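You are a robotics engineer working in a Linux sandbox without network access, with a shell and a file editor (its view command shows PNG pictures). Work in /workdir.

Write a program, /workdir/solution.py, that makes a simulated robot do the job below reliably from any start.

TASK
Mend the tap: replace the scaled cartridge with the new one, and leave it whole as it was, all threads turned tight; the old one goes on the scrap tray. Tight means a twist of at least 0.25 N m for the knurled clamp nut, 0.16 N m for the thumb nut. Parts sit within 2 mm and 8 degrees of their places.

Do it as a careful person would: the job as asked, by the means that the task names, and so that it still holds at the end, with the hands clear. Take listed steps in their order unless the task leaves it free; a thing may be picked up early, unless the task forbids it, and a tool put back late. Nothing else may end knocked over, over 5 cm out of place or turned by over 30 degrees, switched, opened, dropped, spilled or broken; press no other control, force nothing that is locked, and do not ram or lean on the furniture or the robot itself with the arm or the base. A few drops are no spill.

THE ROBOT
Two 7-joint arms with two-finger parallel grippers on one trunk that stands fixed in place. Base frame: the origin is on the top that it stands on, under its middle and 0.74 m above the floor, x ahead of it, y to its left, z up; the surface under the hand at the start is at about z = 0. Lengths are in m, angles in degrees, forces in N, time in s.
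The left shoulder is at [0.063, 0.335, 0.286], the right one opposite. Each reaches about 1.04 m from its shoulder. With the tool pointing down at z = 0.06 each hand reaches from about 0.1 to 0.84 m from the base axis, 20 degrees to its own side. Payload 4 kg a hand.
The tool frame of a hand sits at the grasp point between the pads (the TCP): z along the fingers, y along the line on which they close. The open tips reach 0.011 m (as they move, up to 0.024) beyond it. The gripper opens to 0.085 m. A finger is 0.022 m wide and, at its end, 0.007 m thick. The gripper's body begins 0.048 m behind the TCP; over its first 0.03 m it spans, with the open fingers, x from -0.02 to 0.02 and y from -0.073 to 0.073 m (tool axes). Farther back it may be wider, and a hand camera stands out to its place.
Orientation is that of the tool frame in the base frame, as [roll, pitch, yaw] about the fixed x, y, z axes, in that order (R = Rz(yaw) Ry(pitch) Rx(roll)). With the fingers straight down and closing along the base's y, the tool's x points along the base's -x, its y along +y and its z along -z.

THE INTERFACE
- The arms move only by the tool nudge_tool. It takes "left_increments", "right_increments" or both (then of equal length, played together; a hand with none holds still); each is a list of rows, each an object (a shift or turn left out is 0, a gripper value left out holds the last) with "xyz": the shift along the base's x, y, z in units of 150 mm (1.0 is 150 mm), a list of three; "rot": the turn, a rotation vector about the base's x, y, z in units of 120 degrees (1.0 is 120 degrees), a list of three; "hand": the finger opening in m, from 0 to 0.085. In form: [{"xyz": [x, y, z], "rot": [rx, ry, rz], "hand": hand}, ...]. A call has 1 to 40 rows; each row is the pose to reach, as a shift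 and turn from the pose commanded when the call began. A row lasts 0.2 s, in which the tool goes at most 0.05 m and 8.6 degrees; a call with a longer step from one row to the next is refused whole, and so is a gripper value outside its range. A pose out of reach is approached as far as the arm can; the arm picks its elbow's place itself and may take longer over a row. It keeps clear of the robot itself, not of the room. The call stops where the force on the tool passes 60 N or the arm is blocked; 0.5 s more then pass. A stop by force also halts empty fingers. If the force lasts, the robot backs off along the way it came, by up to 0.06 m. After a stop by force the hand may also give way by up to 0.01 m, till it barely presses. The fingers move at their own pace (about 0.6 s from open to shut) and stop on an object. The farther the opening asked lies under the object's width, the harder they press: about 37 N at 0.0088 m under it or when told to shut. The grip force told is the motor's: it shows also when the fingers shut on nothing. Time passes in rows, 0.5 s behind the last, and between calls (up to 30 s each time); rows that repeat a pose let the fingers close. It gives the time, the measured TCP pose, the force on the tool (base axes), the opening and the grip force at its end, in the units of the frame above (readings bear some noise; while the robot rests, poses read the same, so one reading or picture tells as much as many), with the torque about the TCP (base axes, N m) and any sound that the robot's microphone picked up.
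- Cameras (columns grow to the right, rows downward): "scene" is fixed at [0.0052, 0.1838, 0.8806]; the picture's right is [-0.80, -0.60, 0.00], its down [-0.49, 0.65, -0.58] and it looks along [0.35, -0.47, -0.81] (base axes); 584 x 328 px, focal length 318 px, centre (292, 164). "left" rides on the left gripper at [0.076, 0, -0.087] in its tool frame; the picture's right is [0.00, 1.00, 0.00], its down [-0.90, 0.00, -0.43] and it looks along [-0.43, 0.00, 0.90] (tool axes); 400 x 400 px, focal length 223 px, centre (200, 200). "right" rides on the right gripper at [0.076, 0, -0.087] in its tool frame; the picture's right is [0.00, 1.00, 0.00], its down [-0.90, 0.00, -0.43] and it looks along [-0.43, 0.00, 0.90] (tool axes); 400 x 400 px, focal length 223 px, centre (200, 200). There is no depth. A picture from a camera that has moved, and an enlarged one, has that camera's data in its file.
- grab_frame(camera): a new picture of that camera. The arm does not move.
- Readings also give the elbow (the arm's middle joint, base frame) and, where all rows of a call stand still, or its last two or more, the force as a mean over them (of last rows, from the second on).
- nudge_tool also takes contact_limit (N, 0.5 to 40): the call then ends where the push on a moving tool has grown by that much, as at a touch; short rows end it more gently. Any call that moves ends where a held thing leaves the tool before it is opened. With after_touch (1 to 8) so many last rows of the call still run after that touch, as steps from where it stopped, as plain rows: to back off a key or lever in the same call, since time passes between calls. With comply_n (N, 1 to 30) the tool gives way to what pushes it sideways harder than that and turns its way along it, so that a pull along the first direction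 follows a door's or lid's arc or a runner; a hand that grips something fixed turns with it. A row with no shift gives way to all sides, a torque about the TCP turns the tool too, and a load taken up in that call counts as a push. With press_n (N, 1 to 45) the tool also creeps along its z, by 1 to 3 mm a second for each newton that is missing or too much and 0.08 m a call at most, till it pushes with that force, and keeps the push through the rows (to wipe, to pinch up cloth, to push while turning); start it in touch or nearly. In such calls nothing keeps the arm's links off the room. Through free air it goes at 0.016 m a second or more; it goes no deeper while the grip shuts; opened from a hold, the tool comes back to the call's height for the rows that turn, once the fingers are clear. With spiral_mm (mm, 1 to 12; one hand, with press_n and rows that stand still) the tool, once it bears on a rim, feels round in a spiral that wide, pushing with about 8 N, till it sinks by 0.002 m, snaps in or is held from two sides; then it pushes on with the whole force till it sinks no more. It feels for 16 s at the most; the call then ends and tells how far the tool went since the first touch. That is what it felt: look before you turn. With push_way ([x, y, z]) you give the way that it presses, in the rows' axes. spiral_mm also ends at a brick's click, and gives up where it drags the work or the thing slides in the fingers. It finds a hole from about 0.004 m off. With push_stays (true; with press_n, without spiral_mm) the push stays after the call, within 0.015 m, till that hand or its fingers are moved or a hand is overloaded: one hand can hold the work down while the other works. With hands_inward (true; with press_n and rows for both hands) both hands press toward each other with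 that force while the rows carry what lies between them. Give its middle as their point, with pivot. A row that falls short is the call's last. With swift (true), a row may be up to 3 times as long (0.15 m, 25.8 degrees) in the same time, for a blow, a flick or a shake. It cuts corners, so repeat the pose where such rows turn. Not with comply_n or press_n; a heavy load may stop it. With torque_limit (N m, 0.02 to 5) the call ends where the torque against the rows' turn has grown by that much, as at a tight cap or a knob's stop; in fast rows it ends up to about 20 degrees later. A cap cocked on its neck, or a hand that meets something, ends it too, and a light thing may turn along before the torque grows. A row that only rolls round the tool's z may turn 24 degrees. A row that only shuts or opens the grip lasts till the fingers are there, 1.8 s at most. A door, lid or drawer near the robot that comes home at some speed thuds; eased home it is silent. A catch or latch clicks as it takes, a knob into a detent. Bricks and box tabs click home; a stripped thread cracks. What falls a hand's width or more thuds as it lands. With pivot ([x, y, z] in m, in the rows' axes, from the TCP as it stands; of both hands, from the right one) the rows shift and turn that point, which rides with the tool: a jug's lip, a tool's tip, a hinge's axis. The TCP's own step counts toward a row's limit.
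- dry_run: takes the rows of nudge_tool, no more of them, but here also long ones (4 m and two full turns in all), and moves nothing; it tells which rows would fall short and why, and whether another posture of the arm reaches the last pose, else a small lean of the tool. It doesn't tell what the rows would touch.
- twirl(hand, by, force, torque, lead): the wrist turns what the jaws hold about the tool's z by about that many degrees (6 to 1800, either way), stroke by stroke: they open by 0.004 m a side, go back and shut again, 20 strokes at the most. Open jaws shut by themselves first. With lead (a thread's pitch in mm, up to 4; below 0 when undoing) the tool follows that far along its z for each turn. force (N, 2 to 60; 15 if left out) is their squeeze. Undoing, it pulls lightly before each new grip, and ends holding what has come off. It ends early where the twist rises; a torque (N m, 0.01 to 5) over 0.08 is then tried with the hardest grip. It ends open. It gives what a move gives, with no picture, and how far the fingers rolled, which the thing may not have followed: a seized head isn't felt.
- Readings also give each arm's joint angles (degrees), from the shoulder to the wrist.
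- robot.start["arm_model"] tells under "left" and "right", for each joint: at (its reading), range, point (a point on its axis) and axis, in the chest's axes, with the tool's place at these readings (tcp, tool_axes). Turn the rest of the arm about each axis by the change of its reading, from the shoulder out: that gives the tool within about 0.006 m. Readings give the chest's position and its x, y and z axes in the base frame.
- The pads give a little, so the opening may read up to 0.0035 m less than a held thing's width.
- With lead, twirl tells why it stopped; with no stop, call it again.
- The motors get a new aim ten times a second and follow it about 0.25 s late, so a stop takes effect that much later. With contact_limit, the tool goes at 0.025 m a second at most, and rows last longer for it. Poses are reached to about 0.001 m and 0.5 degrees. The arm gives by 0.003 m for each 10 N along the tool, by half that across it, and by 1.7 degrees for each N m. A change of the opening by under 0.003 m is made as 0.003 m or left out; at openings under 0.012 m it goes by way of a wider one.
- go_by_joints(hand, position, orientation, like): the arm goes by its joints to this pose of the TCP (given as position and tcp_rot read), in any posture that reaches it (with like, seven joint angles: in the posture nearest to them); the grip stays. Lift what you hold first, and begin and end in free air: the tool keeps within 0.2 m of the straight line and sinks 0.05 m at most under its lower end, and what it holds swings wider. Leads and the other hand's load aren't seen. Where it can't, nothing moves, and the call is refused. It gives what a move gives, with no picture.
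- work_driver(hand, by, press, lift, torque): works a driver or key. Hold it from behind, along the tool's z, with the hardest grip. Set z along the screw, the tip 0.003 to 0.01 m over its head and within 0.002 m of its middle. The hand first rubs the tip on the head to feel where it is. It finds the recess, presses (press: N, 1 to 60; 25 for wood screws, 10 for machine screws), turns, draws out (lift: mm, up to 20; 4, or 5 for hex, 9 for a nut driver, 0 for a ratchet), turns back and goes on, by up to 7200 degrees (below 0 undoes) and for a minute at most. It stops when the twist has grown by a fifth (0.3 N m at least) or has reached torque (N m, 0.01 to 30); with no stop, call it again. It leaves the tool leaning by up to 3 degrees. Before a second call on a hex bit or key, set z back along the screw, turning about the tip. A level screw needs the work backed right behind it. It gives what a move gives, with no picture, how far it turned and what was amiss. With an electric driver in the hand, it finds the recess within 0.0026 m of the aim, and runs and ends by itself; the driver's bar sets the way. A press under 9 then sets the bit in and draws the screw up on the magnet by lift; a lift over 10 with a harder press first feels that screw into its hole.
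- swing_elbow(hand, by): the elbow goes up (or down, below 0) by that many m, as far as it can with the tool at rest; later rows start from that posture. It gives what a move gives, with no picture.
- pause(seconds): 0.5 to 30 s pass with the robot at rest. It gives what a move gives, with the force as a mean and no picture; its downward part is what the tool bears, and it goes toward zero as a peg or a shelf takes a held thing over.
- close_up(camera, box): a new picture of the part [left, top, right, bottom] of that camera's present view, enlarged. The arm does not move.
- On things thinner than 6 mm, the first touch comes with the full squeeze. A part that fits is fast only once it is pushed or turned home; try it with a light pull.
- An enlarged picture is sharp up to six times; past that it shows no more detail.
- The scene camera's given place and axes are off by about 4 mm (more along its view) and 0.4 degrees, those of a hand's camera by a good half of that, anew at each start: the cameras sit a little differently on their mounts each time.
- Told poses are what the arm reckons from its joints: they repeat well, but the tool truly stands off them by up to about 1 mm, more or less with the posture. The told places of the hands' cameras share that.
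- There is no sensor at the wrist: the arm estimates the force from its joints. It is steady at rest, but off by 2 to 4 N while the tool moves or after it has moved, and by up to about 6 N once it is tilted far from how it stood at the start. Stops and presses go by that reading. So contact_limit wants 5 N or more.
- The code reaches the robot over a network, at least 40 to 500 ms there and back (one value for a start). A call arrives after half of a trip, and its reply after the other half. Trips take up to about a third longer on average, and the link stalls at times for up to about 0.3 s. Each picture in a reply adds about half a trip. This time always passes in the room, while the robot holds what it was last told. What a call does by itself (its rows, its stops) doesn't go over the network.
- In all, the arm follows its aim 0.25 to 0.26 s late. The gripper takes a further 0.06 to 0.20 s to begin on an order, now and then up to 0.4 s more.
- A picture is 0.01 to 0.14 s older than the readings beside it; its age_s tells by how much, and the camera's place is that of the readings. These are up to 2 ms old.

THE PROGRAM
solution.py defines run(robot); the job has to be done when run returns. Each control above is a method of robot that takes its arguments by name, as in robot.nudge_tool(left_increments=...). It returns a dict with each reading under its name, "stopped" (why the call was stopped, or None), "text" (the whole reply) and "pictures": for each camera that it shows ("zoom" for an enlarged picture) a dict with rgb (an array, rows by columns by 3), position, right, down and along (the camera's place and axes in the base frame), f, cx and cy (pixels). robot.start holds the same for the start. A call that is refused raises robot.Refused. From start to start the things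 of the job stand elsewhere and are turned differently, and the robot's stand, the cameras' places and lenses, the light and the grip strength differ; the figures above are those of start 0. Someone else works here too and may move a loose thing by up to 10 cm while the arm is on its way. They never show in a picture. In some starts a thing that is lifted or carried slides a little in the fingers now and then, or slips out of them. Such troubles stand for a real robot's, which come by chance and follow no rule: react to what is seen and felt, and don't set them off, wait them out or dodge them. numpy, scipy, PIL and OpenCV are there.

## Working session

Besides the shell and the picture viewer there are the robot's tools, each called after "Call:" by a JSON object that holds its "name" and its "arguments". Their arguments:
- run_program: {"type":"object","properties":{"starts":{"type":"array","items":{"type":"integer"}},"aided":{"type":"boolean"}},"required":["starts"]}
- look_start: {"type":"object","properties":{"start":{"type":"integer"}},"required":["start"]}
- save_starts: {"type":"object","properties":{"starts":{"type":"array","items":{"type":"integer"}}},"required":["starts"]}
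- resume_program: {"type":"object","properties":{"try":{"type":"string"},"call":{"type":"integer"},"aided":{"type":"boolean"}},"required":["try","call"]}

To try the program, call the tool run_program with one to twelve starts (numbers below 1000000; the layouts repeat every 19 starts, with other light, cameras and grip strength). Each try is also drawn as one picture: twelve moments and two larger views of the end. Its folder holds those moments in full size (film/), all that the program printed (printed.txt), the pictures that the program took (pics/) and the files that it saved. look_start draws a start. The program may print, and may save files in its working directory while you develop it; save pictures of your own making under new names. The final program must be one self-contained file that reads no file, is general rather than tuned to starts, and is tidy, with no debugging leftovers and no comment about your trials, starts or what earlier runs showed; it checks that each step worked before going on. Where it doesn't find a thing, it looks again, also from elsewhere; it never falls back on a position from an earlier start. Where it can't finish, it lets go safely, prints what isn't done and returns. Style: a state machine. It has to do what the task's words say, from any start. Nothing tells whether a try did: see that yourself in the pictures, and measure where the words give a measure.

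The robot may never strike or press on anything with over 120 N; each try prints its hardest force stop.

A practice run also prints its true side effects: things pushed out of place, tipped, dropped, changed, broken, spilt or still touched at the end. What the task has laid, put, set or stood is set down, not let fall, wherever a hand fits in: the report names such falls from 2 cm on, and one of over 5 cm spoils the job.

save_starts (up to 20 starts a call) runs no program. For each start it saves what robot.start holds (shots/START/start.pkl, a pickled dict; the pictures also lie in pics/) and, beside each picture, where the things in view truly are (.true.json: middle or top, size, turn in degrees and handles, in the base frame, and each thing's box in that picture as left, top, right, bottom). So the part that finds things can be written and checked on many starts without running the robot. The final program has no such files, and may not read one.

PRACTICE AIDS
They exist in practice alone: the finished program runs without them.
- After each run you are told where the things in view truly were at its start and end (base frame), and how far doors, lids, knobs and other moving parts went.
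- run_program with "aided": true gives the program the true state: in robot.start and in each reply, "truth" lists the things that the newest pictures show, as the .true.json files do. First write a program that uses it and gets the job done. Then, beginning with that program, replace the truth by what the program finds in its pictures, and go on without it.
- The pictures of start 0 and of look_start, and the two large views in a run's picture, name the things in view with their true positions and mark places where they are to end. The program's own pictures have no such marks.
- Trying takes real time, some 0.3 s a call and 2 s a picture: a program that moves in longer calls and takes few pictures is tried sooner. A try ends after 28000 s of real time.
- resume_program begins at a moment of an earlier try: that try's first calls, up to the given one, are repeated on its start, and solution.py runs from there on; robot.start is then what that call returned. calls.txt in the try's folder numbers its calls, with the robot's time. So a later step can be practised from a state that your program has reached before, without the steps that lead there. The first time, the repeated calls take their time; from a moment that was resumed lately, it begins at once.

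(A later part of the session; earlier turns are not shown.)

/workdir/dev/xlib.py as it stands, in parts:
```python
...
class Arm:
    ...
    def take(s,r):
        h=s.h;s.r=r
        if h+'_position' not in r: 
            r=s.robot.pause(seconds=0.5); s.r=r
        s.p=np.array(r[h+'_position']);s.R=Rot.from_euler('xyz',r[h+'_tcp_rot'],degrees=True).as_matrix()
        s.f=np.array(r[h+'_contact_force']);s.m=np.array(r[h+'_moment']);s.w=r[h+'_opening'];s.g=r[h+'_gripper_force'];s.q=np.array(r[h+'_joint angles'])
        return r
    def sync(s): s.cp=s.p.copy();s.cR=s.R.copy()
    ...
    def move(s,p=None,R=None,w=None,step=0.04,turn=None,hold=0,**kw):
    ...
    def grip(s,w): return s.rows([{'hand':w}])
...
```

View /workdir/v/a.png

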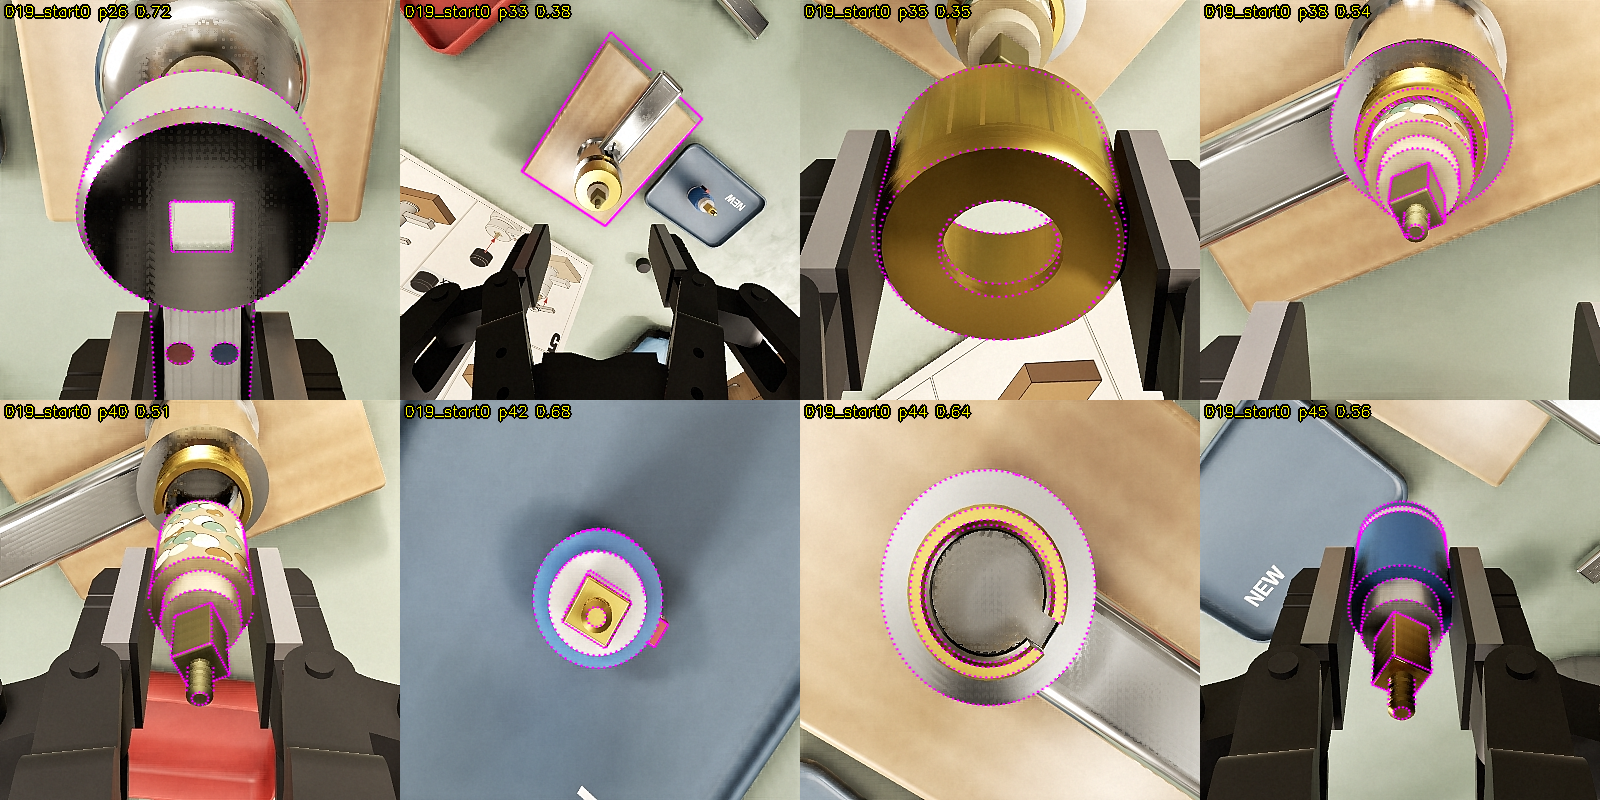

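```bash
cd /workdir && sed -n '150,163p' runs/019_start0/calls.txt | tr '\n' ';'; grep -h "tw\|come off" runs/007_start0/printed.txt | cut -c1-220 | head; cat > dev/e15.py <<'EOF'
def run(robot):
    a=Arm(robot,'left')
    def T():
        r=robot.grab_frame(camera='left')
        return [(t['name'][:4],t['centre'],t['yaw'],t['tilt']) for t in r['truth'] if any(k in t['name'] for k in ('scaled','clamp','spare m'))]
    print(T())
    for k in range(9):
        r=a.take(robot.twirl(hand='left',by=-45,lead=-1.5,force=40))
        print(a.p*1000,r['left_tcp_rot'],r.get('fingers rolled'),r.get('strokes'),r['stopped'],T())
        if r['stopped'] and 'come off' in r['stopped']: break
EOF
cat dev/xlib.py dev/e15.py > solution.py
```

```text
150 348.2 s nudge_tool;151 350.9 s nudge_tool;152 396.1 s twirl;153 400.8 s nudge_tool;154 402.0 s nudge_tool;155 402.8 s nudge_tool;156 448.4 s twirl;157 453.4 s nudge_tool;158 454.4 s nudge_tool;159 455.1 s nudge_tool;160 455.9 s nudge_tool;161 497.4 s twirl;162 501.4 s nudge_tool;163 544.2 s twirl;tw t 290.5 p [ 0.3087 -0.1393  0.136 ] err [0.5 0.2 2. ] rot [179.5, -0.1, 90.4] f [ 0.6  0.9 -1.5] m [-0.23  0.22  0.05] w 0.0584 g 0.1 q7 -130.0 stop None
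tw t 329.0 p [ 0.3091 -0.14    0.1377] err [ 0.9 -0.5  3.7] rot [-179.6, -0.4, 90.1] f [ 2.6  1.2 -1.4] m [-0.12  0.48  0.08] w 0.0584 g 0.0 q7 -133.4 stop None
tw t 367.8 p [ 0.3089 -0.1387  0.1392] err [0.7 0.8 5.2] rot [-179.8, 0.7, 90.1] f [ 2.  1. -2.] m [-0.18  0.2  -0.2 ] w 0.0584 g 0.0 q7 -135.1 stop None
tw t 388.7 p [ 0.3095 -0.1387  0.1457] err [ 1.3  0.8 11.7] rot [-179.4, 0.4, 140.2] f [ 2.4  2.8 -1.5] m [-0.37  0.61 -0.19] w 0.0392 g 36.3 q7 -172.4 stop it has come off its thread and is still held
```

Call:
{"name": "resume_program", "arguments": {"try": "019_start0", "call": 160, "aided": true}}

```text
start 0: the program ran to its end; ended at 607 s after 19 calls; force stops 0; side effects: none; picture: runs/020_start0/film.png
truly, at the start (base frame, m): new cartridge middle [0.266, 0.008, 0.036], turned -88.0 degrees; tap lever middle [0.27, -0.14, 0.149], turned -90.0 degrees; dome cover middle [0.308, -0.14, 0.12], turned -90.0 degrees; thumb nut middle [0.308, -0.14, 0.159], turned -90.0 degrees; scrap tray middle [0.248, -0.362, 0.014], turned -21.0 degrees; mixer tap leaflet middle [0.561, -0.24, 0.133], turned -91.0 degrees; folded blue t-shirt middle [0.594, 0.244, 0.03], turned 91.0 degrees; folded grey t-shirt middle [0.598, 0.251, 0.01], turned 89.0 degrees; spare mixer tap middle [0.29, -0.14, 0.058], turned -90.0 degrees; blue spares tray middle [0.267, 0.028, 0.006], turned -88.0 degrees; yellow whale t-shirt middle [0.604, -0.547, 0.033], its own corners (two of the hem, then the upper outer ends) [[0.692, -0.512, 0.013], [0.61, -0.507, 0.002], [0.527, -0.479, 0.004], [0.639, -0.639, 0.001]], the middle of its top edge [0.523, -0.585, 0.006], 21% lying open
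truly, at the end (base frame, m): new cartridge middle [0.266, 0.008, 0.036], turned -88.0 degrees; tap lever middle [0.095, -0.135, 0.007], turned -176.0 degrees; knurled clamp nut middle [0.308, -0.138, 0.125], turned -82.0 degrees; dome cover middle [0.405, 0.135, 0.018], turned 162.0 degrees; scaled cartridge middle [0.306, -0.138, 0.128], turned -87.0 degrees; scrap tray middle [0.248, -0.362, 0.014], turned -21.0 degrees; spare mixer tap middle [0.29, -0.139, 0.058], turned -87.0 degrees; blue spares tray middle [0.267, 0.028, 0.006], turned -88.0 degrees; mixer tap leaflet middle [0.561, -0.24, 0.133], turned -91.0 degrees
[('knur', [0.308, -0.14, 0.125], -87.0, 0), ('scal', [0.306, -0.14, 0.128], -90.0, 0), ('spar', [0.291, -0.14, 0.058], -90.0, 0)]
[ 308.7 -139.6  141.8] [179.8, 0.2, -98.6] -45.0 2 None [('knur', [0.308, -0.14, 0.125], -85.0, 0), ('scal', [0.306, -0.14, 0.128], -90.0, 0), ('spar', [0.291, -0.14, 0.058], -90.0, 0)]
[ 308.7 -139.4  141.6] [179.8, 0.1, -54.9] -45.0 2 None [('knur', [0.308, -0.14, 0.125], -85.0, 0), ('scal', [0.306, -0.14, 0.128], -90.0, 0), ('spar', [0.291, -0.14, 0.058], -90.0, 0)]
[ 308.5 -139.9  141.4] [179.9, 0.1, -10.7] -45.0 2 None [('knur', [0.308, -0.14, 0.125], -85.0, 0), ('scal', [0.306, -0.14, 0.128], -90.0, 0), ('spar', [0.291, -0.14, 0.058], -90.0, 0)]
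[ 308.4 -140.   142.3] [179.9, 0.1, 33.3] -45.0 2 None [('knur', [0.308, -0.14, 0.125], -85.0, 0), ('scal', [0.306, -0.14, 0.128], -90.0, 0), ('spar', [0.291, -0.14, 0.058], -90.0, 0)]
[ 308.5 -140.   142.2] [179.8, 0.3, 77.2] -45.0 2 None [('knur', [0.308, -0.14, 0.125], -85.0, 0), ('scal', [0.306, -0.14, 0.128], -90.0, 0), ('spar', [0.291, -0.14, 0.058], -90.0, 0)]
[ 308.  -140.5  142.2] [179.9, 0.6, 120.8] -45.0 2 None [('knur', [0.308, -0.139, 0.125], -84.0, 0), ('scal', [0.306, -0.139, 0.128], -89.0, 0), ('spar', [0.29, -0.14, 0.058], -89.0, 0)]
[ 308.1 -140.3  142.7] [179.8, 0.5, 109.8] -45.0 2 None [('knur', [0.308, -0.139, 0.125], -82.0, 0), ('scal', [0.306, -0.139, 0.128], -87.0, 0), ('spar', [0.29, -0.139, 0.058], -87.0, 0)]
[ 307.7 -140.2  143. ] [179.8, 0.5, 105.8] -45.0 2 None [('knur', [0.308, -0.138, 0.125], -82.0, 0), ('scal', [0.306, -0.138, 0.128], -87.0, 0), ('spar', [0.29, -0.139, 0.058], -87.0, 0)]
[ 308.3 -139.   143.5] [179.6, 0.1, 89.6] -45.0 3 None [('knur', [0.308, -0.138, 0.125], -82.0, 0), ('scal', [0.306, -0.138, 0.128], -87.0, 0), ('spar', [0.29, -0.139, 0.058], -87.0, 0)]
```

```bash
cd /workdir && cat > dev/e15.py <<'EOF'
def run(robot):
    a=Arm(robot,'left')
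    def T(tag):
        r=robot.grab_frame(camera='left')
        print(tag,a.p*1000,a.f,a.m,a.w,(a.r['stopped'] or '')[:60],a.r.get('heard'),[(t['name'][:4],t['foot_top_z'][0],t['yaw'],t['tilt']) for t in r['truth'] if any(k in t['name'] for k in ('clamp','spare m'))])
    a.grip(0);T('grip');p=a.p.copy()
    a.move(p+[0,0,0.008],step=0.0005,contact_limit=10);T('pull')
    a.sync();a.move(p,step=0.001);T('back')
    for t in (10,10,-20,-20,20,20,20):
        a.take(robot.nudge_tool(left_increments=[{'rot':[0,0,t*min(k,8)/8/120]} for k in range(1,11)]));T(t)
EOF
cat dev/xlib.py dev/e15.py > solution.py
```

```text
(no output)
```

Call:
{"name": "resume_program", "arguments": {"try": "019_start0", "call": 160, "aided": true}}

```text
start 0: the program ran to its end; ended at 482 s after 20 calls; force stops 0; side effects: tap nut is still touched; picture: runs/021_start0/film.png
truly, at the start (base frame, m): new cartridge middle [0.266, 0.008, 0.036], turned -88.0 degrees; tap lever middle [0.27, -0.14, 0.149], turned -90.0 degrees; dome cover middle [0.308, -0.14, 0.12], turned -90.0 degrees; thumb nut middle [0.308, -0.14, 0.159], turned -90.0 degrees; scrap tray middle [0.248, -0.362, 0.014], turned -21.0 degrees; mixer tap leaflet middle [0.561, -0.24, 0.133], turned -91.0 degrees; folded blue t-shirt middle [0.594, 0.244, 0.03], turned 91.0 degrees; folded grey t-shirt middle [0.598, 0.251, 0.01], turned 89.0 degrees; spare mixer tap middle [0.29, -0.14, 0.058], turned -90.0 degrees; blue spares tray middle [0.267, 0.028, 0.006], turned -88.0 degrees; yellow whale t-shirt middle [0.604, -0.547, 0.033], its own corners (two of the hem, then the upper outer ends) [[0.692, -0.512, 0.013], [0.61, -0.507, 0.002], [0.527, -0.479, 0.004], [0.639, -0.639,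 0.001]], the middle of its top edge [0.523, -0.585, 0.006], 21% lying open
truly, at the end (base frame, m): new cartridge middle [0.266, 0.008, 0.036], turned -88.0 degrees; tap lever middle [0.095, -0.135, 0.007], turned -176.0 degrees; knurled clamp nut middle [0.308, -0.14, 0.125], turned -64.0 degrees; dome cover middle [0.405, 0.135, 0.018], turned 162.0 degrees; thumb nut middle [0.415, 0.039, 0.007], turned -169.0 degrees; scaled cartridge middle [0.306, -0.14, 0.128], turned -90.0 degrees; scrap tray middle [0.248, -0.362, 0.014], turned -21.0 degrees; spare mixer tap middle [0.291, -0.14, 0.058], turned -90.0 degrees; blue spares tray middle [0.267, 0.028, 0.006], turned -88.0 degrees; mixer tap leaflet middle [0.561, -0.24, 0.133], turned -91.0 degrees
grip [ 309.  -139.8  142.2] [ 1.8  3.3 -0.2] [-0.45  0.17 -0.03] 0.04  None [('knur', 0.112, -87.0, 0), ('spar', 0.0, -90.0, 0)]
pull [ 308.8 -140.1  149.9] [ 0.8  1.9 -0.2] [-0.32 -0.07 -0.16] 0.04  None [('knur', 0.12, -87.0, 0), ('spar', 0.0, -90.0, 0)]
back [ 308.7 -140.1  142. ] [1.4 1.9 1. ] [-0.23  0.08  0.1 ] 0.04  None [('knur', 0.112, -86.0, 0), ('spar', 0.0, -90.0, 0)]
10 [ 308.7 -140.   141.9] [1.3 1.  0.1] [-0.26  0.33 -0.54] 0.0404  None [('knur', 0.112, -84.0, 0), ('spar', 0.0, -90.0, 0)]
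10 [ 309.1 -139.6  141.9] [1.8 0.6 0.6] [-0.22  0.08 -0.27] 0.0404  None [('knur', 0.112, -84.0, 0), ('spar', 0.0, -90.0, 0)]
-20 [ 309.3 -139.8  141.8] [ 1.9  1.3 -0.8] [-0.17  0.21  0.03] 0.0404  None [('knur', 0.112, -104.0, 0), ('spar', 0.0, -90.0, 0)]
-20 [ 309.4 -140.   141.7] [ 0.7  0.5 -0.7] [-0.16  0.08  0.13] 0.0404  None [('knur', 0.112, -124.0, 0), ('spar', 0.0, -90.0, 0)]
20 [ 309.3 -139.7  141.8] [ 1.5  0.5 -0.3] [-0.22  0.15 -0.03] 0.0404  None [('knur', 0.112, -104.0, 0), ('spar', 0.0, -90.0, 0)]
20 [ 309.3 -139.7  142. ] [ 1.9  1.  -1. ] [-0.25  0.3   0.08] 0.0404  None [('knur', 0.112, -84.0, 0), ('spar', 0.0, -90.0, 0)]
20 [ 308.7 -139.9  142. ] [1.8 1.  0. ] [-0.25  0.14  0.12] 0.0404  None [('knur', 0.112, -64.0, 0), ('spar', 0.0, -90.0, 0)]
```

```bash
cd /workdir && ls && wc -l src/*.py dev/hook.py && cat src/00_head.py src/10_models.py
```

```text
dev
ed.py
lg.sh
mk.py
mont.py
pics
pv.py
runs
shots
solution.py
src
start0
tools_list.py
v
  107 src/00_head.py
  203 src/10_models.py
  129 src/20_view.py
  128 src/22_fit.py
   48 src/25_dots.py
  162 src/30_arm.py
   84 src/40_bench.py
  510 src/50_job.py
   90 dev/hook.py
 1461 total
"""Replace the cartridge of a mixer tap with a two-armed robot.

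The arm farther from the tap does the work; the nearer one holds the tap's board
down while push fits are pulled. Parts are located by fitting their outlines to
pictures of the hand camera, which is first calibrated on the lever's two dots.
Lengths are in m, angles in degrees, poses are 4 x 4 matrices in the base frame.
"""
from collections import Counter
from dataclasses import dataclass, field
from itertools import product

import cv2
import numpy as np
from scipy import ndimage
from scipy.optimize import least_squares
from scipy.spatial.transform import Rotation

MM = 0.001
UP = np.array([0.0, 0.0, 1.0])


class Trouble(Exception):
    """A step did not work, but may be tried again."""


class Slipped(Trouble):
    """The held part has left the fingers."""


class GiveUp(Exception):
    """The job cannot be finished."""


# ---------------------------------------------------------------- geometry

def wrap(angle):
    return (angle + 180.0) % 360.0 - 180.0


def heading(angle):
    return np.array([np.cos(np.radians(angle)), np.sin(np.radians(angle)), 0.0])


def bearing(vector):
    return float(np.degrees(np.arctan2(vector[1], vector[0])))


def norm(vectors):
    return np.linalg.norm(vectors, axis=-1)


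def unit(vectors):
    return vectors / np.maximum(norm(vectors), 1e-12)[..., None]


def pose(position=(0, 0, 0), turn=(0, 0, 0)):
    """The pose with this position and this rotation vector."""
    matrix = np.eye(4)
    matrix[:3, :3] = Rotation.from_rotvec(np.array(turn, float), degrees=True).as_matrix()
    matrix[:3, 3] = position
    return matrix


def inverse(frame):
    return np.linalg.inv(frame)


def apply(frame, points):
    return np.asarray(points) @ frame[:3, :3].T + frame[:3, 3]


def shifted(frame, offset):
    moved = frame.copy()
    moved[:3, 3] += offset
    return moved


def at_height(frame, z):
    return shifted(frame, UP * (z - frame[2, 3]))


def turn_of(frame):
    return Rotation.from_matrix(frame[:3, :3]).as_rotvec(degrees=True)


def lean_of(frame):
    """Angle between the frame's z and the vertical."""
    return float(np.degrees(np.arccos(np.clip(frame[2, 2], -1, 1))))


def yaw_of(frame):
    """The turn about the vertical that is left when the lean is taken out."""
    return bearing([frame[0, 0] + frame[1, 1], frame[1, 0] - frame[0, 1]])


def upright(frame):
    return pose(frame[:3, 3], UP * yaw_of(frame))


FLIP = pose(turn=(180, 0, 0))


def tool_pose(position, azimuth, tilt=0.0):
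    """Fingers down, the camera toward azimuth; a tilt swings the tips toward the camera's side."""
    return pose(position, UP * azimuth) @ FLIP @ pose(turn=(0, tilt, 0))


# ---------------------------------------------------------------- the things

# Hue, its tolerance and the least saturation of the colours that are looked for.
HUES = {"red": (0, 12, 0.4), "blue": (212, 22, 0.3), "brass": (45, 12, 0.45), "wood": (34, 13, 0.22)}


def no_points():
    return np.zeros((0, 3))


@dataclass
class Shape:
    """What a camera can see of a thing: sharp edges, silhouettes and colours."""

    points: np.ndarray = field(default_factory=no_points)
    tangents: np.ndarray = field(default_factory=no_points)
    silhouettes: list = field(default_factory=list)  # each gives points and tangents for an eye
    solids: list = field(default_factory=list)  # each tells which points lie inside
    paints: list = field(default_factory=list)  # colour name, points

    def __add__(self, other):
        return Shape(np.vstack([self.points, other.points]), np.vstack([self.tangents, other.tangents]),
                     self.silhouettes + other.silhouettes, self.solids + other.solids, self.paints + other.paints)

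    def moved(self, frame):
        back = inverse(frame)

        def carried(points, tangents):
            return apply(frame, points), tangents @ frame[:3, :3].T

        return Shape(*carried(self.points, self.tangents),
                     [lambda eye, rim=rim: carried(*rim(apply(back, eye))) for rim in self.silhouettes],
                     [lambda points, test=test: test(apply(back, points)) for test in self.solids],
                     [(name, apply(frame, points)) for name, points in self.paints])

    def contains(self, points):
        return np.any([test(points) for test in self.solids], axis=0)

    def without(self, other):
        keep = ~other.contains(self.points)
        return Shape(self.points[keep], self.tangents[keep], self.silhouettes,
                     [lambda points: self.contains(points) & ~other.contains(points)], self.paints)

    def unhidden(self, points, eye):
        steps = np.r_[0.6:44:1.3, 44:150:5] * MM
        return ~self.contains(points[:, None] + steps[:, None] * unit(eye - points)[:, None]).any(1)

    def outline(self, eye, every=1):
        """Points and tangents of the edges and silhouettes that show from a place."""
        pieces = [(self.points, self.tangents)] + [rim(eye) for rim in self.silhouettes]
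        points, tangents = (np.vstack(arrays)[::every] for arrays in zip(*pieces))
        seen = self.unhidden(points, eye)
        return points[seen], tangents[seen]


def spokes(angles):
    return np.column_stack([np.cos(angles), np.sin(angles), np.zeros(len(angles))])


# The makers of shapes take millimetres.

def ring(radius, height):
    outward = spokes(np.linspace(0, 2 * np.pi, int(5 * radius) + 6, endpoint=False))
    return Shape((outward * radius + UP * height) * MM, np.cross(UP, outward))


def rings(*sizes):
    return sum((ring(*size) for size in sizes), Shape())


def lines(*corners, pitch=1.2):
    shape = Shape()
    for start, end in zip(np.array(corners[:-1], float), np.array(corners[1:], float)):
        count = max(int(norm(end - start) / pitch), 2)
        points = start + (end - start) * (np.arange(count)[:, None] + 0.5) / count
        shape += Shape(points * MM, np.tile(unit(end - start), (count, 1)))
    return shape


def oblong(x0, x1, half_width, z, pitch=1.2):
    return lines(*[(x, side * half_width, z) for x, side in ((x0, -1), (x1, -1), (x1, 1), (x0, 1), (x0, -1))], pitch=pitch)


def block(x0, x1, half_width, z0, z1):
    low, high = np.array([x0, -half_width, z0]) + 0.15, np.array([x1, half_width, z1]) - 0.15
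    return Shape(solids=[lambda points: np.all((points > low * MM) & (points < high * MM), axis=-1)])


def turned(*profile, bore=((-1, 0),)):
    """A solid of revolution from its (radius, height) corners, of which the first two make an upright wall."""
    (radii, heights), (bore_radii, bore_heights) = np.array(profile, float).T, np.array(bore, float).T
    levels = np.arange(heights[0] + 0.6, heights[1], 1.2)[:, None, None] * UP

    def inside(points):
        radius, height = np.hypot(points[..., 0], points[..., 1]) / MM, points[..., 2] / MM
        return ((height > heights[0] + 0.15) & (height < heights[-1] - 0.15)
                & (radius < np.interp(height, heights, radii) - 0.2)
                & (radius > np.interp(height, bore_heights, bore_radii) + 0.2))

    def flanks(eye):
        spread = np.arccos(min(radii[0] * MM / max(norm(eye[:2]), 1e-6), 1))
        points = (spokes(np.arctan2(eye[1], eye[0]) + [-spread, spread]) * radii[0] + levels).reshape(-1, 3)
        return points * MM, np.tile(UP, (len(points), 1))

    return Shape(silhouettes=[flanks], solids=[inside])


def shoulder(radius, height, rounding):
    """The silhouette of a rounded top edge whose centre of curvature runs on a ring."""
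    core = ring(radius, height)
    outward = np.cross(core.tangents, UP)

    def horizon(eye):
        away, below = ((core.points - eye) * outward).sum(1), height * MM - eye[2]
        slope = np.arctan2(below, away) + np.arccos(np.maximum(-rounding * MM / np.hypot(away, below), -1))
        points = core.points + rounding * MM * (outward * np.cos(slope)[:, None] + UP * np.sin(slope)[:, None])
        keep = (slope > 0) & (slope < np.pi / 2)
        return points[keep], core.tangents[keep]

    return Shape(silhouettes=[horizon])


def painted(colour, shape):
    return Shape(paints=[(colour, shape.points[::3])])


def tray(colour, length, width, height, floor):
    x, y = length / 2, width / 2
    return (block(-x, x, y, -1, height).without(block(7 - x, x - 7, y - 7, floor, 99)) + oblong(-x, x, y, height, 2)
            + painted(colour, oblong(20 - x, x - 20, y - 20, floor, 3)))


DOT_RADIUS, DOT_SPACING = 2.5 * MM, 8.06 * MM
DOTS = np.array([[0.0278, -DOT_SPACING / 2, 0.0143], [0.0278, DOT_SPACING / 2, 0.0143]])  # red, blue
BOARD_TOP = 0.030

# Each part's origin is the middle of its underside; x points along the key, the handle or the spout.
THUMB_NUT_SHAPE = (turned((12.3, 0), (12.3, 10.5), (10.5, 13.6)) + rings((12.3, 0), (10.5, 13.6), (3.2, 0))
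                   + shoulder(12.2, 10.5, 0.1) + painted("black", rings((12.4, 5), (12, 12), (8, -0.1))))
HANDLE = (block(17, 92, 8.5, -8, 0) + lines((19, -9, -1.5), (91, -9, -1.5)) + lines((19, 9, -1.5), (91, 9, -1.5))
          + lines((92.5, -7, -1), (92.5, 7, -1))).moved(pose((0, 0, 0.0114), (0, -6, 0)))
LEVER_SHAPE = (turned((19.4, 0), (19.4, 12.1), (18, 14)).without(block(-5.1, 5.1, 5.1, -1, 15)) + HANDLE
               + rings((19.4, 0), (19.4, 12.1), (18, 14)) + oblong(-4.8, 4.8, 4.8, 14, 0.6) + oblong(-4.8, 4.8, 4.8, 0, 0.6)
               + sum(((ring(2.5, 0.1) + painted(colour, ring(1, 0.1))).moved(pose(place, (0, -6, 0)))
                      for colour, place in zip(("red", "blue"), DOTS)), Shape()))
DOME_SHAPE = (turned((23.5, 0), (23.5, 26.8), (22.2, 31.5), (18.7, 35), (15, 35.5), bore=((20.5, 32), (9.7, 32.4)))
              + rings((23.5, 0), (20.5, 0), (9.7, 35.5), (9.7, 32.4)) + shoulder(14, 26.8, 9.5))
CLAMP_NUT_SHAPE = (turned((20.1, 0), (20.1, 22.5), (18.7, 25), bore=((16.5, 21.9), (9.4, 22)))
                   + rings((20.1, 0), (16.5, 0), (18.7, 25), (9.4, 25), (9.4, 22)) + shoulder(20, 22.5, 0.1)
                   + painted("brass", rings((14, 25.1), (20.2, 16), (18.3, -0.1))))
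SPINDLE = (turned((9, 34), (9, 42)) + turned((2.5, 55.4), (2.5, 63), (1.5, 64)) + rings((9, 34), (9, 42), (1.5, 64))
           + block(-4.4, 4.4, 4.4, 42, 55.4) + oblong(-4.4, 4.4, 4.4, 55.4, 0.6) + oblong(-4.4, 4.4, 4.4, 42, 0.6)
           + sum((lines((x, y, 42), (x, y, 55.4)) for x, y in product((-4.4, 4.4), repeat=2)), Shape())
           + painted("brass", oblong(-4.6, 4.6, 4.6, 49, 0.4)))
KEY = (block(12, 15.7, 2.7, 2, 19.3) + oblong(12.3, 15.7, 2.7, 19.3, 0.5)
       + sum((lines((15.7, y, 6), (15.7, y, 19.3), pitch=0.6) for y in (-2.7, 2.7)), Shape()))
OLD_CARTRIDGE_SHAPE = turned((12.5, 0), (12.5, 34)) + rings((12.5, 1), (12.5, 34)) + SPINDLE + KEY
NEW_CARTRIDGE_SHAPE = (OLD_CARTRIDGE_SHAPE + rings((12.5, 4), (12.5, 7)) + painted("blue", rings((12.6, 14), (10.7, 34.1)))
                       + painted("red", lines((15.8, 0, 6), (15.8, 0, 19.4), (13, 0, 19.4), pitch=0.4)))
BODY_SHAPE = ((turned((23.4, 90), (23.4, 102), bore=((12.9, 0),))
               + turned((16.3, 102), (16.3, 114.5), (15.7, 116), bore=((12.8, 114.8), (13.6, 116)))
               + rings((23.4, 102), (15.7, 116), (13.6, 116), (12.8, 114.8))).without(block(10, 18, 3.7, 95, 120))
              + sum((lines((16, y, 102), (16, y, 115), (13, y, 116)) for y in (-3.45, 3.45)), Shape()))
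BOARD_SHAPE = (block(-77, 107, 68, 0, 30) + oblong(-77, 107, 68, 29.5, 2.5) + painted("wood", oblong(-65, 95, 56, 30.5, 4))
               + block(-24, 24, 24, 29, 91) + block(0, 118, 15, 50, 92))
WHOLE_TAP_SHAPE = BOARD_SHAPE + (HANDLE + rings((18, 14), (11, 27))).moved(pose(UP * 0.138))
SCRAP_TRAY_SHAPE, SPARES_TRAY_SHAPE = tray("red", 130, 100, 28, 6), tray("blue", 160, 110, 11, 4)
LEAFLET_SHAPE = (block(-305, 0, 210, -120, 0) + oblong(-303, -3, 210, 0, 4)
                 + oblong(-102, -33, 44, 0, 2).moved(pose((0, 0.159, 0)))).moved(pose(turn=(0, 62, 0)))


@dataclass(eq=False)
class Part:
    """A part of the tap and how it is handled."""

    name: str
    shape: Shape
    seat: float  # height of its underside when it is home
    ride: float  # how far above its seat it rests until it is screwed or pressed home
    height: float
    width: float  # between the fingers
    grip: tuple  # the lowest place on it that the finger tips may reach
    keyed: bool = False
    pitch: float = 0.0  # of its thread, in mm
    torque: float = 0.0  # to tighten it, in N m
    press_level: float = 0.0  # of a push fit: the height of the face on which it is pressed home
    rest: np.ndarray = field(default_factory=pose)  # its pose when it stands on a flat top

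    def middle(self, place):
        return apply(place, (self.grip[0], 0, self.height / 2))


THUMB_NUT = Part("thumb nut", THUMB_NUT_SHAPE, 0.152, 0.003, 0.0136, 0.024, (0, 0, 0.0025), pitch=0.8, torque=0.26)
LEVER = Part("lever", LEVER_SHAPE, 0.138, 0.0, 0.014, 0.018, (0.033, 0, 0.0035), keyed=True,
             rest=pose((0, 0, 0.0031), (0, 10, 0)))
DOME = Part("dome cover", DOME_SHAPE, 0.102, 0.002, 0.0355, 0.0476, (0, 0, 0.011), press_level=0.0355)
CLAMP_NUT = Part("clamp nut", CLAMP_NUT_SHAPE, 0.108, 0.007, 0.025, 0.040, (0, 0, 0.004), pitch=1.5, torque=0.38)
OLD_CARTRIDGE, NEW_CARTRIDGE = (
    Part(name, shape, 0.096, 0.0, 0.064, 0.025, (0, 0, 0.022), keyed=True, press_level=0.034)
    for name, shape in (("scaled cartridge", OLD_CARTRIDGE_SHAPE), ("new cartridge", NEW_CARTRIDGE_SHAPE)))
COVERS = [CLAMP_NUT, DOME, LEVER, THUMB_NUT]
```

```bash
cd /workdir && cat src/20_view.py src/22_fit.py src/25_dots.py
```

```text
# ---------------------------------------------------------------- pictures

def camera_pose(picture):
    frame = np.eye(4)
    axes = np.column_stack([picture["right"], picture["down"], picture["along"]])
    frame[:3, :3] = Rotation.from_matrix(axes).as_matrix()
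    frame[:3, 3] = picture["position"]
    return frame


def tip_reach(opening):
    """How far the finger tips stand beyond the TCP."""
    return np.sqrt(0.0575 ** 2 - (opening / 2 - 0.0055) ** 2) - 0.033


def gripper_boxes(opening):
    """Opposite corners of the boxes that enclose the fingers and the palm, in the tool frame."""
    half, tip = opening / 2, tip_reach(opening)
    boxes = [((-0.022, -0.075, -0.08), (0.022, 0.075, -0.044))]
    for side in (-1, 1):
        boxes += [((-0.011, side * half, tip - 0.014), (0.011, side * (half + 0.009), tip)),
                  ((-0.011, side * half, tip - 0.04), (0.011, side * (half + 0.016), tip - 0.014)),
                  ((-0.02, side * (half + 0.003), -0.05), (0.02, side * (half + 0.035), tip - 0.034))]
    return np.array(boxes)


def ramp(values, zero, one):
    return np.clip((values - zero) / (one - zero), 0, 1)


def sample(image, pixels, outside=0.0):
    """Bilinear values of an image at an array of (column, row) places."""
    flat = pixels.reshape(-1, 2).astype(np.float32)
    padded = np.resize(flat, (len(flat) // 1024 + 1, 1024, 2))
    values = cv2.remap(image, padded, None, cv2.INTER_LINEAR, borderValue=(outside,) * 4)
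    return values.reshape(-1, *image.shape[2:])[:len(flat)].reshape(pixels.shape[:-1] + image.shape[2:])


class View:
    """A picture with its camera's pose, and the gripper that hides some of it."""

    def __init__(self, picture, correction, tool, opening):
        self.rgb = np.asarray(picture["rgb"], np.float32)
        self.told = camera_pose(picture)
        self.camera = self.told @ correction
        self.eye = self.camera[:3, 3]
        self.focal = picture["f"]
        self.centre = np.array([picture["cx"], picture["cy"]]) - 0.5
        self.tool, self.opening = tool, opening
        self.cache = {}

    def project(self, points):
        local = (np.asarray(points) - self.eye) @ self.camera[:3, :3]
        return self.centre + self.focal * local[..., :2] / np.maximum(local[..., 2:], 1e-3)

    def on_plane(self, pixel, z):
        ray = self.camera[:3, :3] @ np.append((np.asarray(pixel) - self.centre) / self.focal, 1.0)
        return self.eye + ray * (z - self.eye[2]) / ray[2]

    def scale(self, point):
        """Pixels per metre at a point."""
        return self.focal / max((point - self.eye) @ self.camera[:3, 2], 0.02)

    def shows(self, points):
        """Which points lie in the picture and are not hidden by the gripper."""
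        pixels = self.project(points)
        seen = np.all((pixels > 2) & (pixels < np.array(self.rgb.shape[1::-1]) - 3), axis=-1)
        to_tool = inverse(self.tool)
        eye = apply(to_tool, self.eye)
        rays = apply(to_tool, points) - eye
        rays[np.abs(rays) < 1e-9] = 1e-9
        for corner, opposite in gripper_boxes(self.opening):
            first, second = (corner - eye) / rays, (opposite - eye) / rays
            enter, leave = np.minimum(first, second).max(-1), np.maximum(first, second).min(-1)
            seen &= ~((enter < leave) & (enter < 1) & (leave > 0))
        return seen

    def gradients(self):
        """Colour gradients along columns and rows, with the dark tones stretched."""
        if "gradients" not in self.cache:
            tones = cv2.GaussianBlur(np.sqrt(self.rgb + 8) * 16, (0, 0), 1.0)
            self.cache["gradients"] = [cv2.Sobel(tones, cv2.CV_32F, *order, scale=1 / 8) for order in ((1, 0), (0, 1))]
        return self.cache["gradients"]

    def edge_field(self, blur):
        """Thin edges as vectors of twice their normal's angle, spread over so many pixels."""
        if "edges" not in self.cache:
            gx, gy = self.gradients()
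            xx, yy, xy = (gx * gx).mean(2), (gy * gy).mean(2), (gx * gy).mean(2)
            double = np.arctan2(2 * xy, xx - yy)
            strength = np.sqrt(np.hypot(2 * xy, xx - yy))
            grid = np.dstack(np.meshgrid(np.arange(strength.shape[1]), np.arange(strength.shape[0])))
            normal = np.dstack([np.cos(double / 2), np.sin(double / 2)])
            ridge = np.all([strength >= sample(strength, grid + s * normal) for s in (-1, 1)], axis=0)
            beside = np.minimum(*[sample(strength, grid + s * normal) for s in (-3, 3)])
            grain = max(np.percentile(strength, 30), 0.35)
            weight = ridge * ramp(strength - beside, 1.5 * grain, 6 * grain)
            self.cache["edges"] = np.dstack([weight * np.cos(double), weight * np.sin(double)]).astype(np.float32)
        blur = 0.9 * 1.2 ** round(np.log(np.clip(blur / 0.9, 1, 12)) / np.log(1.2))
        if blur not in self.cache:
            spread = cv2.GaussianBlur(self.cache["edges"], (0, 0), blur) * blur * np.sqrt(2 * np.pi)
            self.cache[blur] = (spread / np.maximum(norm(spread), 1)[..., None]).astype(np.float32)
        return self.cache[blur]

    def colour(self, name):
        """How much each pixel looks like a named colour, from 0 to 1."""
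        if name not in self.cache:
            hue, saturation, value = cv2.split(cv2.cvtColor(cv2.GaussianBlur(self.rgb, (0, 0), 0.8), cv2.COLOR_RGB2HSV))
            if name == "black":
                likeness = ramp(value / np.percentile(value, 80), 0.7, 0.45) * ramp(saturation * value, 40, 22)
            else:
                middle, width, least = HUES[name]
                likeness = (ramp(np.abs(wrap(hue - middle)), width + 8, width)
                            * ramp(saturation, 0.6 * least, least) * ramp(saturation * value, 10, 22))
            self.cache[name] = likeness.astype(np.float32)
        return self.cache[name]

    def bare(self):
        """Which pixels show the bare table: the largest light patch without edges."""
        if "bare" not in self.cache:
            tones = cv2.GaussianBlur(np.log(self.rgb + 20), (0, 0), 1.2)
            gx, gy = (cv2.Sobel(tones, cv2.CV_32F, *order, scale=1 / 8) for order in ((1, 0), (0, 1)))
            edges = (np.hypot(gx.mean(2), gy.mean(2)) > 0.04) | (np.hypot(gx.std(2), gy.std(2)) > 0.007)
            light = tones.mean(2) > np.percentile(tones.mean(2), 70) - 0.6
            _, labels, sizes, _ = cv2.connectedComponentsWithStats(cv2.erode((light & ~edges).astype(np.uint8), np.ones((5, 5))))
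            self.cache["bare"] = (labels == 1 + sizes[1:, cv2.CC_STAT_AREA].argmax()).astype(np.float32)
        return self.cache["bare"]


# ---------------------------------------------------------------- fitting shapes to pictures

def seen_outline(view, shape, frame, every=1):
    """The points of a shape's outline that a view shows, with their normals in the picture."""
    points, tangents = shape.outline(apply(inverse(frame), view.eye), every)
    points, tangents = apply(frame, points), tangents @ frame[:3, :3].T
    along = view.project(points + tangents * MM) - view.project(points)
    seen = view.shows(points) & (norm(along) > 0.2 * MM * view.scale(frame[:3, 3]))
    return points[seen], unit(along[seen, ::-1] * (1, -1))


def match(views, shape, frame, offsets=np.zeros((1, 3)), slack=0.2 * MM, every=1):
    """How well the views show the shape at each of these offsets from a pose, from 0 to 1."""
    edges, count, colours = np.zeros(len(offsets)), 50 / every, []
    for view in views:
        points, normals = seen_outline(view, shape, frame, every)
        if not len(points):
            continue
        nx, ny = normals.T
        found = sample(view.edge_field(slack * view.scale(points.mean(0))), view.project(points + offsets[:, None]))
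        edges += found[..., 0] @ (nx * nx - ny * ny) + found[..., 1] @ (2 * nx * ny)
        count += len(points)
        for name, patch in shape.paints:
            patch = apply(frame, patch[shape.unhidden(patch, apply(inverse(frame), view.eye))])
            patch = patch[view.shows(patch)]
            if len(patch) > 2:
                colours.append(sample(view.colour(name), view.project(patch + offsets[:, None])).mean(1))
    return edges / count * (0.5 + 0.5 * ramp(np.mean(colours, axis=0), 0.05, 0.5) if colours else 1)


def grid(reach, pitch, first=(1, 0, 0), second=(0, 1, 0)):
    """Offsets on a square grid along two directions."""
    steps = np.arange(-round(reach / pitch), round(reach / pitch) + 1) * pitch
    return (steps[:, None, None] * np.array(first) + steps[:, None] * np.array(second)).reshape(-1, 3)


def turned_by(frame, turn):
    """A pose turned about its own origin by a rotation vector in base axes."""
    return pose(frame[:3, 3], turn) @ shifted(frame, -frame[:3, 3])


def yawed(frame, angles):
    return [turned_by(frame, UP * angle) for angle in angles]


def best_first(found):
    return sorted(found, key=lambda item: -item[0])


def distinct(found, apart):
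    """Those of the (score, pose) pairs that are not close to a better one."""
    kept = []
    for score, frame in best_first(found):
        if all(norm((frame - other)[:3, 3]) > apart for _, other in kept):
            kept.append((score, frame))
    return kept


def scan(views, shape, frames, offsets, slack, count):
    """The best few (score, pose) among these poses shifted by these offsets."""
    found = []
    for frame in frames:
        scores = match(views, shape, frame, offsets, slack, every=3)
        for _ in range(min(count, 3)):
            best = scores.argmax()
            found.append((scores[best], shifted(frame, offsets[best])))
            scores[norm(offsets - offsets[best]) < 3 * slack] = -1
    return best_first(found)[:count]


def refine(views, shape, frame, freedoms):
    """Pull a shape onto the edges near it; gives (score, pose).

    Each freedom is a shift in mm and a turn in degrees about the shape's origin, in base axes.
    """
    freedoms = np.array(freedoms, float)
    for reach in np.array([1.0, 0.7, 0.5, 0.35, 0.25, 0.25]) * MM:
        rows, gaps, weights = [], [], []
        for view in views:
            points, normals = seen_outline(view, shape, frame)
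            if len(points) < 40:
                continue
            scale = view.scale(points.mean(0))
            width = max(reach * scale, 1.0)
            steps = np.arange(-2 * width - 1, 2 * width + 1, 0.25)
            pixels = view.project(points)
            places = pixels[:, None] + steps[:, None] * normals[:, None]
            gx, gy = (sample(gradient, places) for gradient in view.gradients())
            nx, ny = normals.T[..., None, None]
            slope = ndimage.gaussian_filter1d(norm(gx * nx + gy * ny) - norm(gy * nx - gx * ny), 2, axis=1)
            peaks = (slope[:, 1:-1] >= slope[:, :-2]) & (slope[:, 1:-1] > slope[:, 2:])
            merit = peaks * np.log1p(np.maximum(slope[:, 1:-1], 0) / 4) * np.exp(-0.5 * (steps[1:-1] / width) ** 2)
            moves = freedoms[:, None, :3] * MM + np.cross(np.radians(freedoms[:, None, 3:]), points - frame[:3, 3])
            rows.append(((view.project(points + moves) - pixels) * normals).sum(-1).T / width)
            gaps.append(steps[1:-1][merit.argmax(1)] / width)
            weights.append(np.minimum(merit.max(1), 1.5))
        if not rows:
            return 0.0, frame
        rows, gaps, weights = np.vstack(rows), np.concatenate(gaps), np.concatenate(weights)
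        step = np.zeros(len(freedoms))
        for _ in range(5):
            weighted = rows.T * weights / (1 + 4 * (gaps - rows @ step) ** 2)
            step = np.linalg.solve(weighted @ rows + 0.05 * np.eye(len(step)), weighted @ gaps)
        change = step @ freedoms
        frame = shifted(turned_by(frame, change[3:]), change[:3] * MM)
    return float(match(views, shape, frame)[0]), frame


FREE = np.eye(6)
SLIDE, SLIDE_AND_TURN = FREE[:2], FREE[[0, 1, 5]]


def fit(views, shape, frames, offsets, freedoms=SLIDE_AND_TURN, slack=0.8 * MM):
    """The best (score, pose) of a shape near these poses."""
    return best_first(refine(views, shape, frame, freedoms) for _, frame in scan(views, shape, frames, offsets, slack, 4))[0]


def hunt(views, shape, frames, reach, slack, yaw_step, count=8):
    """Likely (score, pose) of a shape anywhere within reach of these poses, best first."""
    found = []
    for _, frame in scan(views, shape, frames, grid(reach, 1.5 * slack), slack, count):
        for part in (2, 4):
            frames = yawed(frame, np.array([-0.5, 0, 0.5]) * yaw_step / part * 1.4)
            frame = scan(views, shape, frames, grid(4 * slack / part, slack / part), slack / part, 1)[0][1]
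        found.append(refine(views, shape, frame, SLIDE_AND_TURN))
    return best_first(found)


# ---------------------------------------------------------------- calibrating a hand camera

def round_spots(view, colour, radius):
    """Middles of the round patches of a colour whose radius is about so many pixels."""
    likeness = view.colour(colour)
    contours, _ = cv2.findContours((likeness > 0.5).astype(np.uint8), cv2.RETR_LIST, cv2.CHAIN_APPROX_NONE)
    gx, gy = view.gradients()
    spots = []
    for contour in contours:
        area = cv2.contourArea(contour)
        if len(contour) < 8 or not 0.35 < area / (np.pi * radius ** 2) < 1.7:
            continue
        middle, (short, long), _ = cv2.fitEllipse(contour)
        if short < 0.55 * long or abs(area / (np.pi * short * long / 4) - 1) > 0.1:
            continue
        rim = contour[:, 0].astype(float)
        outward = unit(rim - middle)
        steps = np.linspace(-3, 3, 25)
        places = rim[:, None] + steps[:, None] * outward[:, None]
        slope = norm(sample(gx, places) * outward[:, None, :1] + sample(gy, places) * outward[:, None, 1:])
        rim += outward * steps[slope.argmax(1), None]
        spots.append(np.array(cv2.fitEllipse(rim.astype(np.float32))[0]))
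    return spots


def lever_dots(view, near):
    """Pixels of the lever's red and blue dot, which lie about as far off as the point near."""
    scale = view.scale(near)
    pairs = [np.array(pair) for pair in product(*(round_spots(view, c, DOT_RADIUS * scale) for c in ("red", "blue")))
             if 0.6 < norm(pair[0] - pair[1]) / (DOT_SPACING * scale) < 1.3]
    return min(pairs, key=lambda pair: norm(pair.mean(0) - view.project(near)), default=None)


def camera_correction(sightings, near):
    """From (view, pixels of the dots): the camera's offset on its mount, the dots' places and the misfit."""
    def misfits(unknowns):
        correction, dots = pose(unknowns[:3] * MM, unknowns[3:6]), unknowns[6:].reshape(2, 3) * MM
        gaps = []
        for view, pixels in sightings:
            local = apply(inverse(view.told @ correction), dots)
            gaps.append((local[:, :2] - (pixels - view.centre) * local[:, 2:] / view.focal) / (0.15 * MM))
        return np.r_[np.ravel(gaps), unknowns[:3] / 4, unknowns[3:6] / 0.4]

    result = least_squares(misfits, np.r_[np.zeros(6), near / MM, near / MM], loss="soft_l1")
    misfit = np.std(result.fun[:-6]) * 0.15 * MM
    return pose(result.x[:3] * MM, result.x[3:6]), result.x[6:].reshape(2, 3) * MM, misfit
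```

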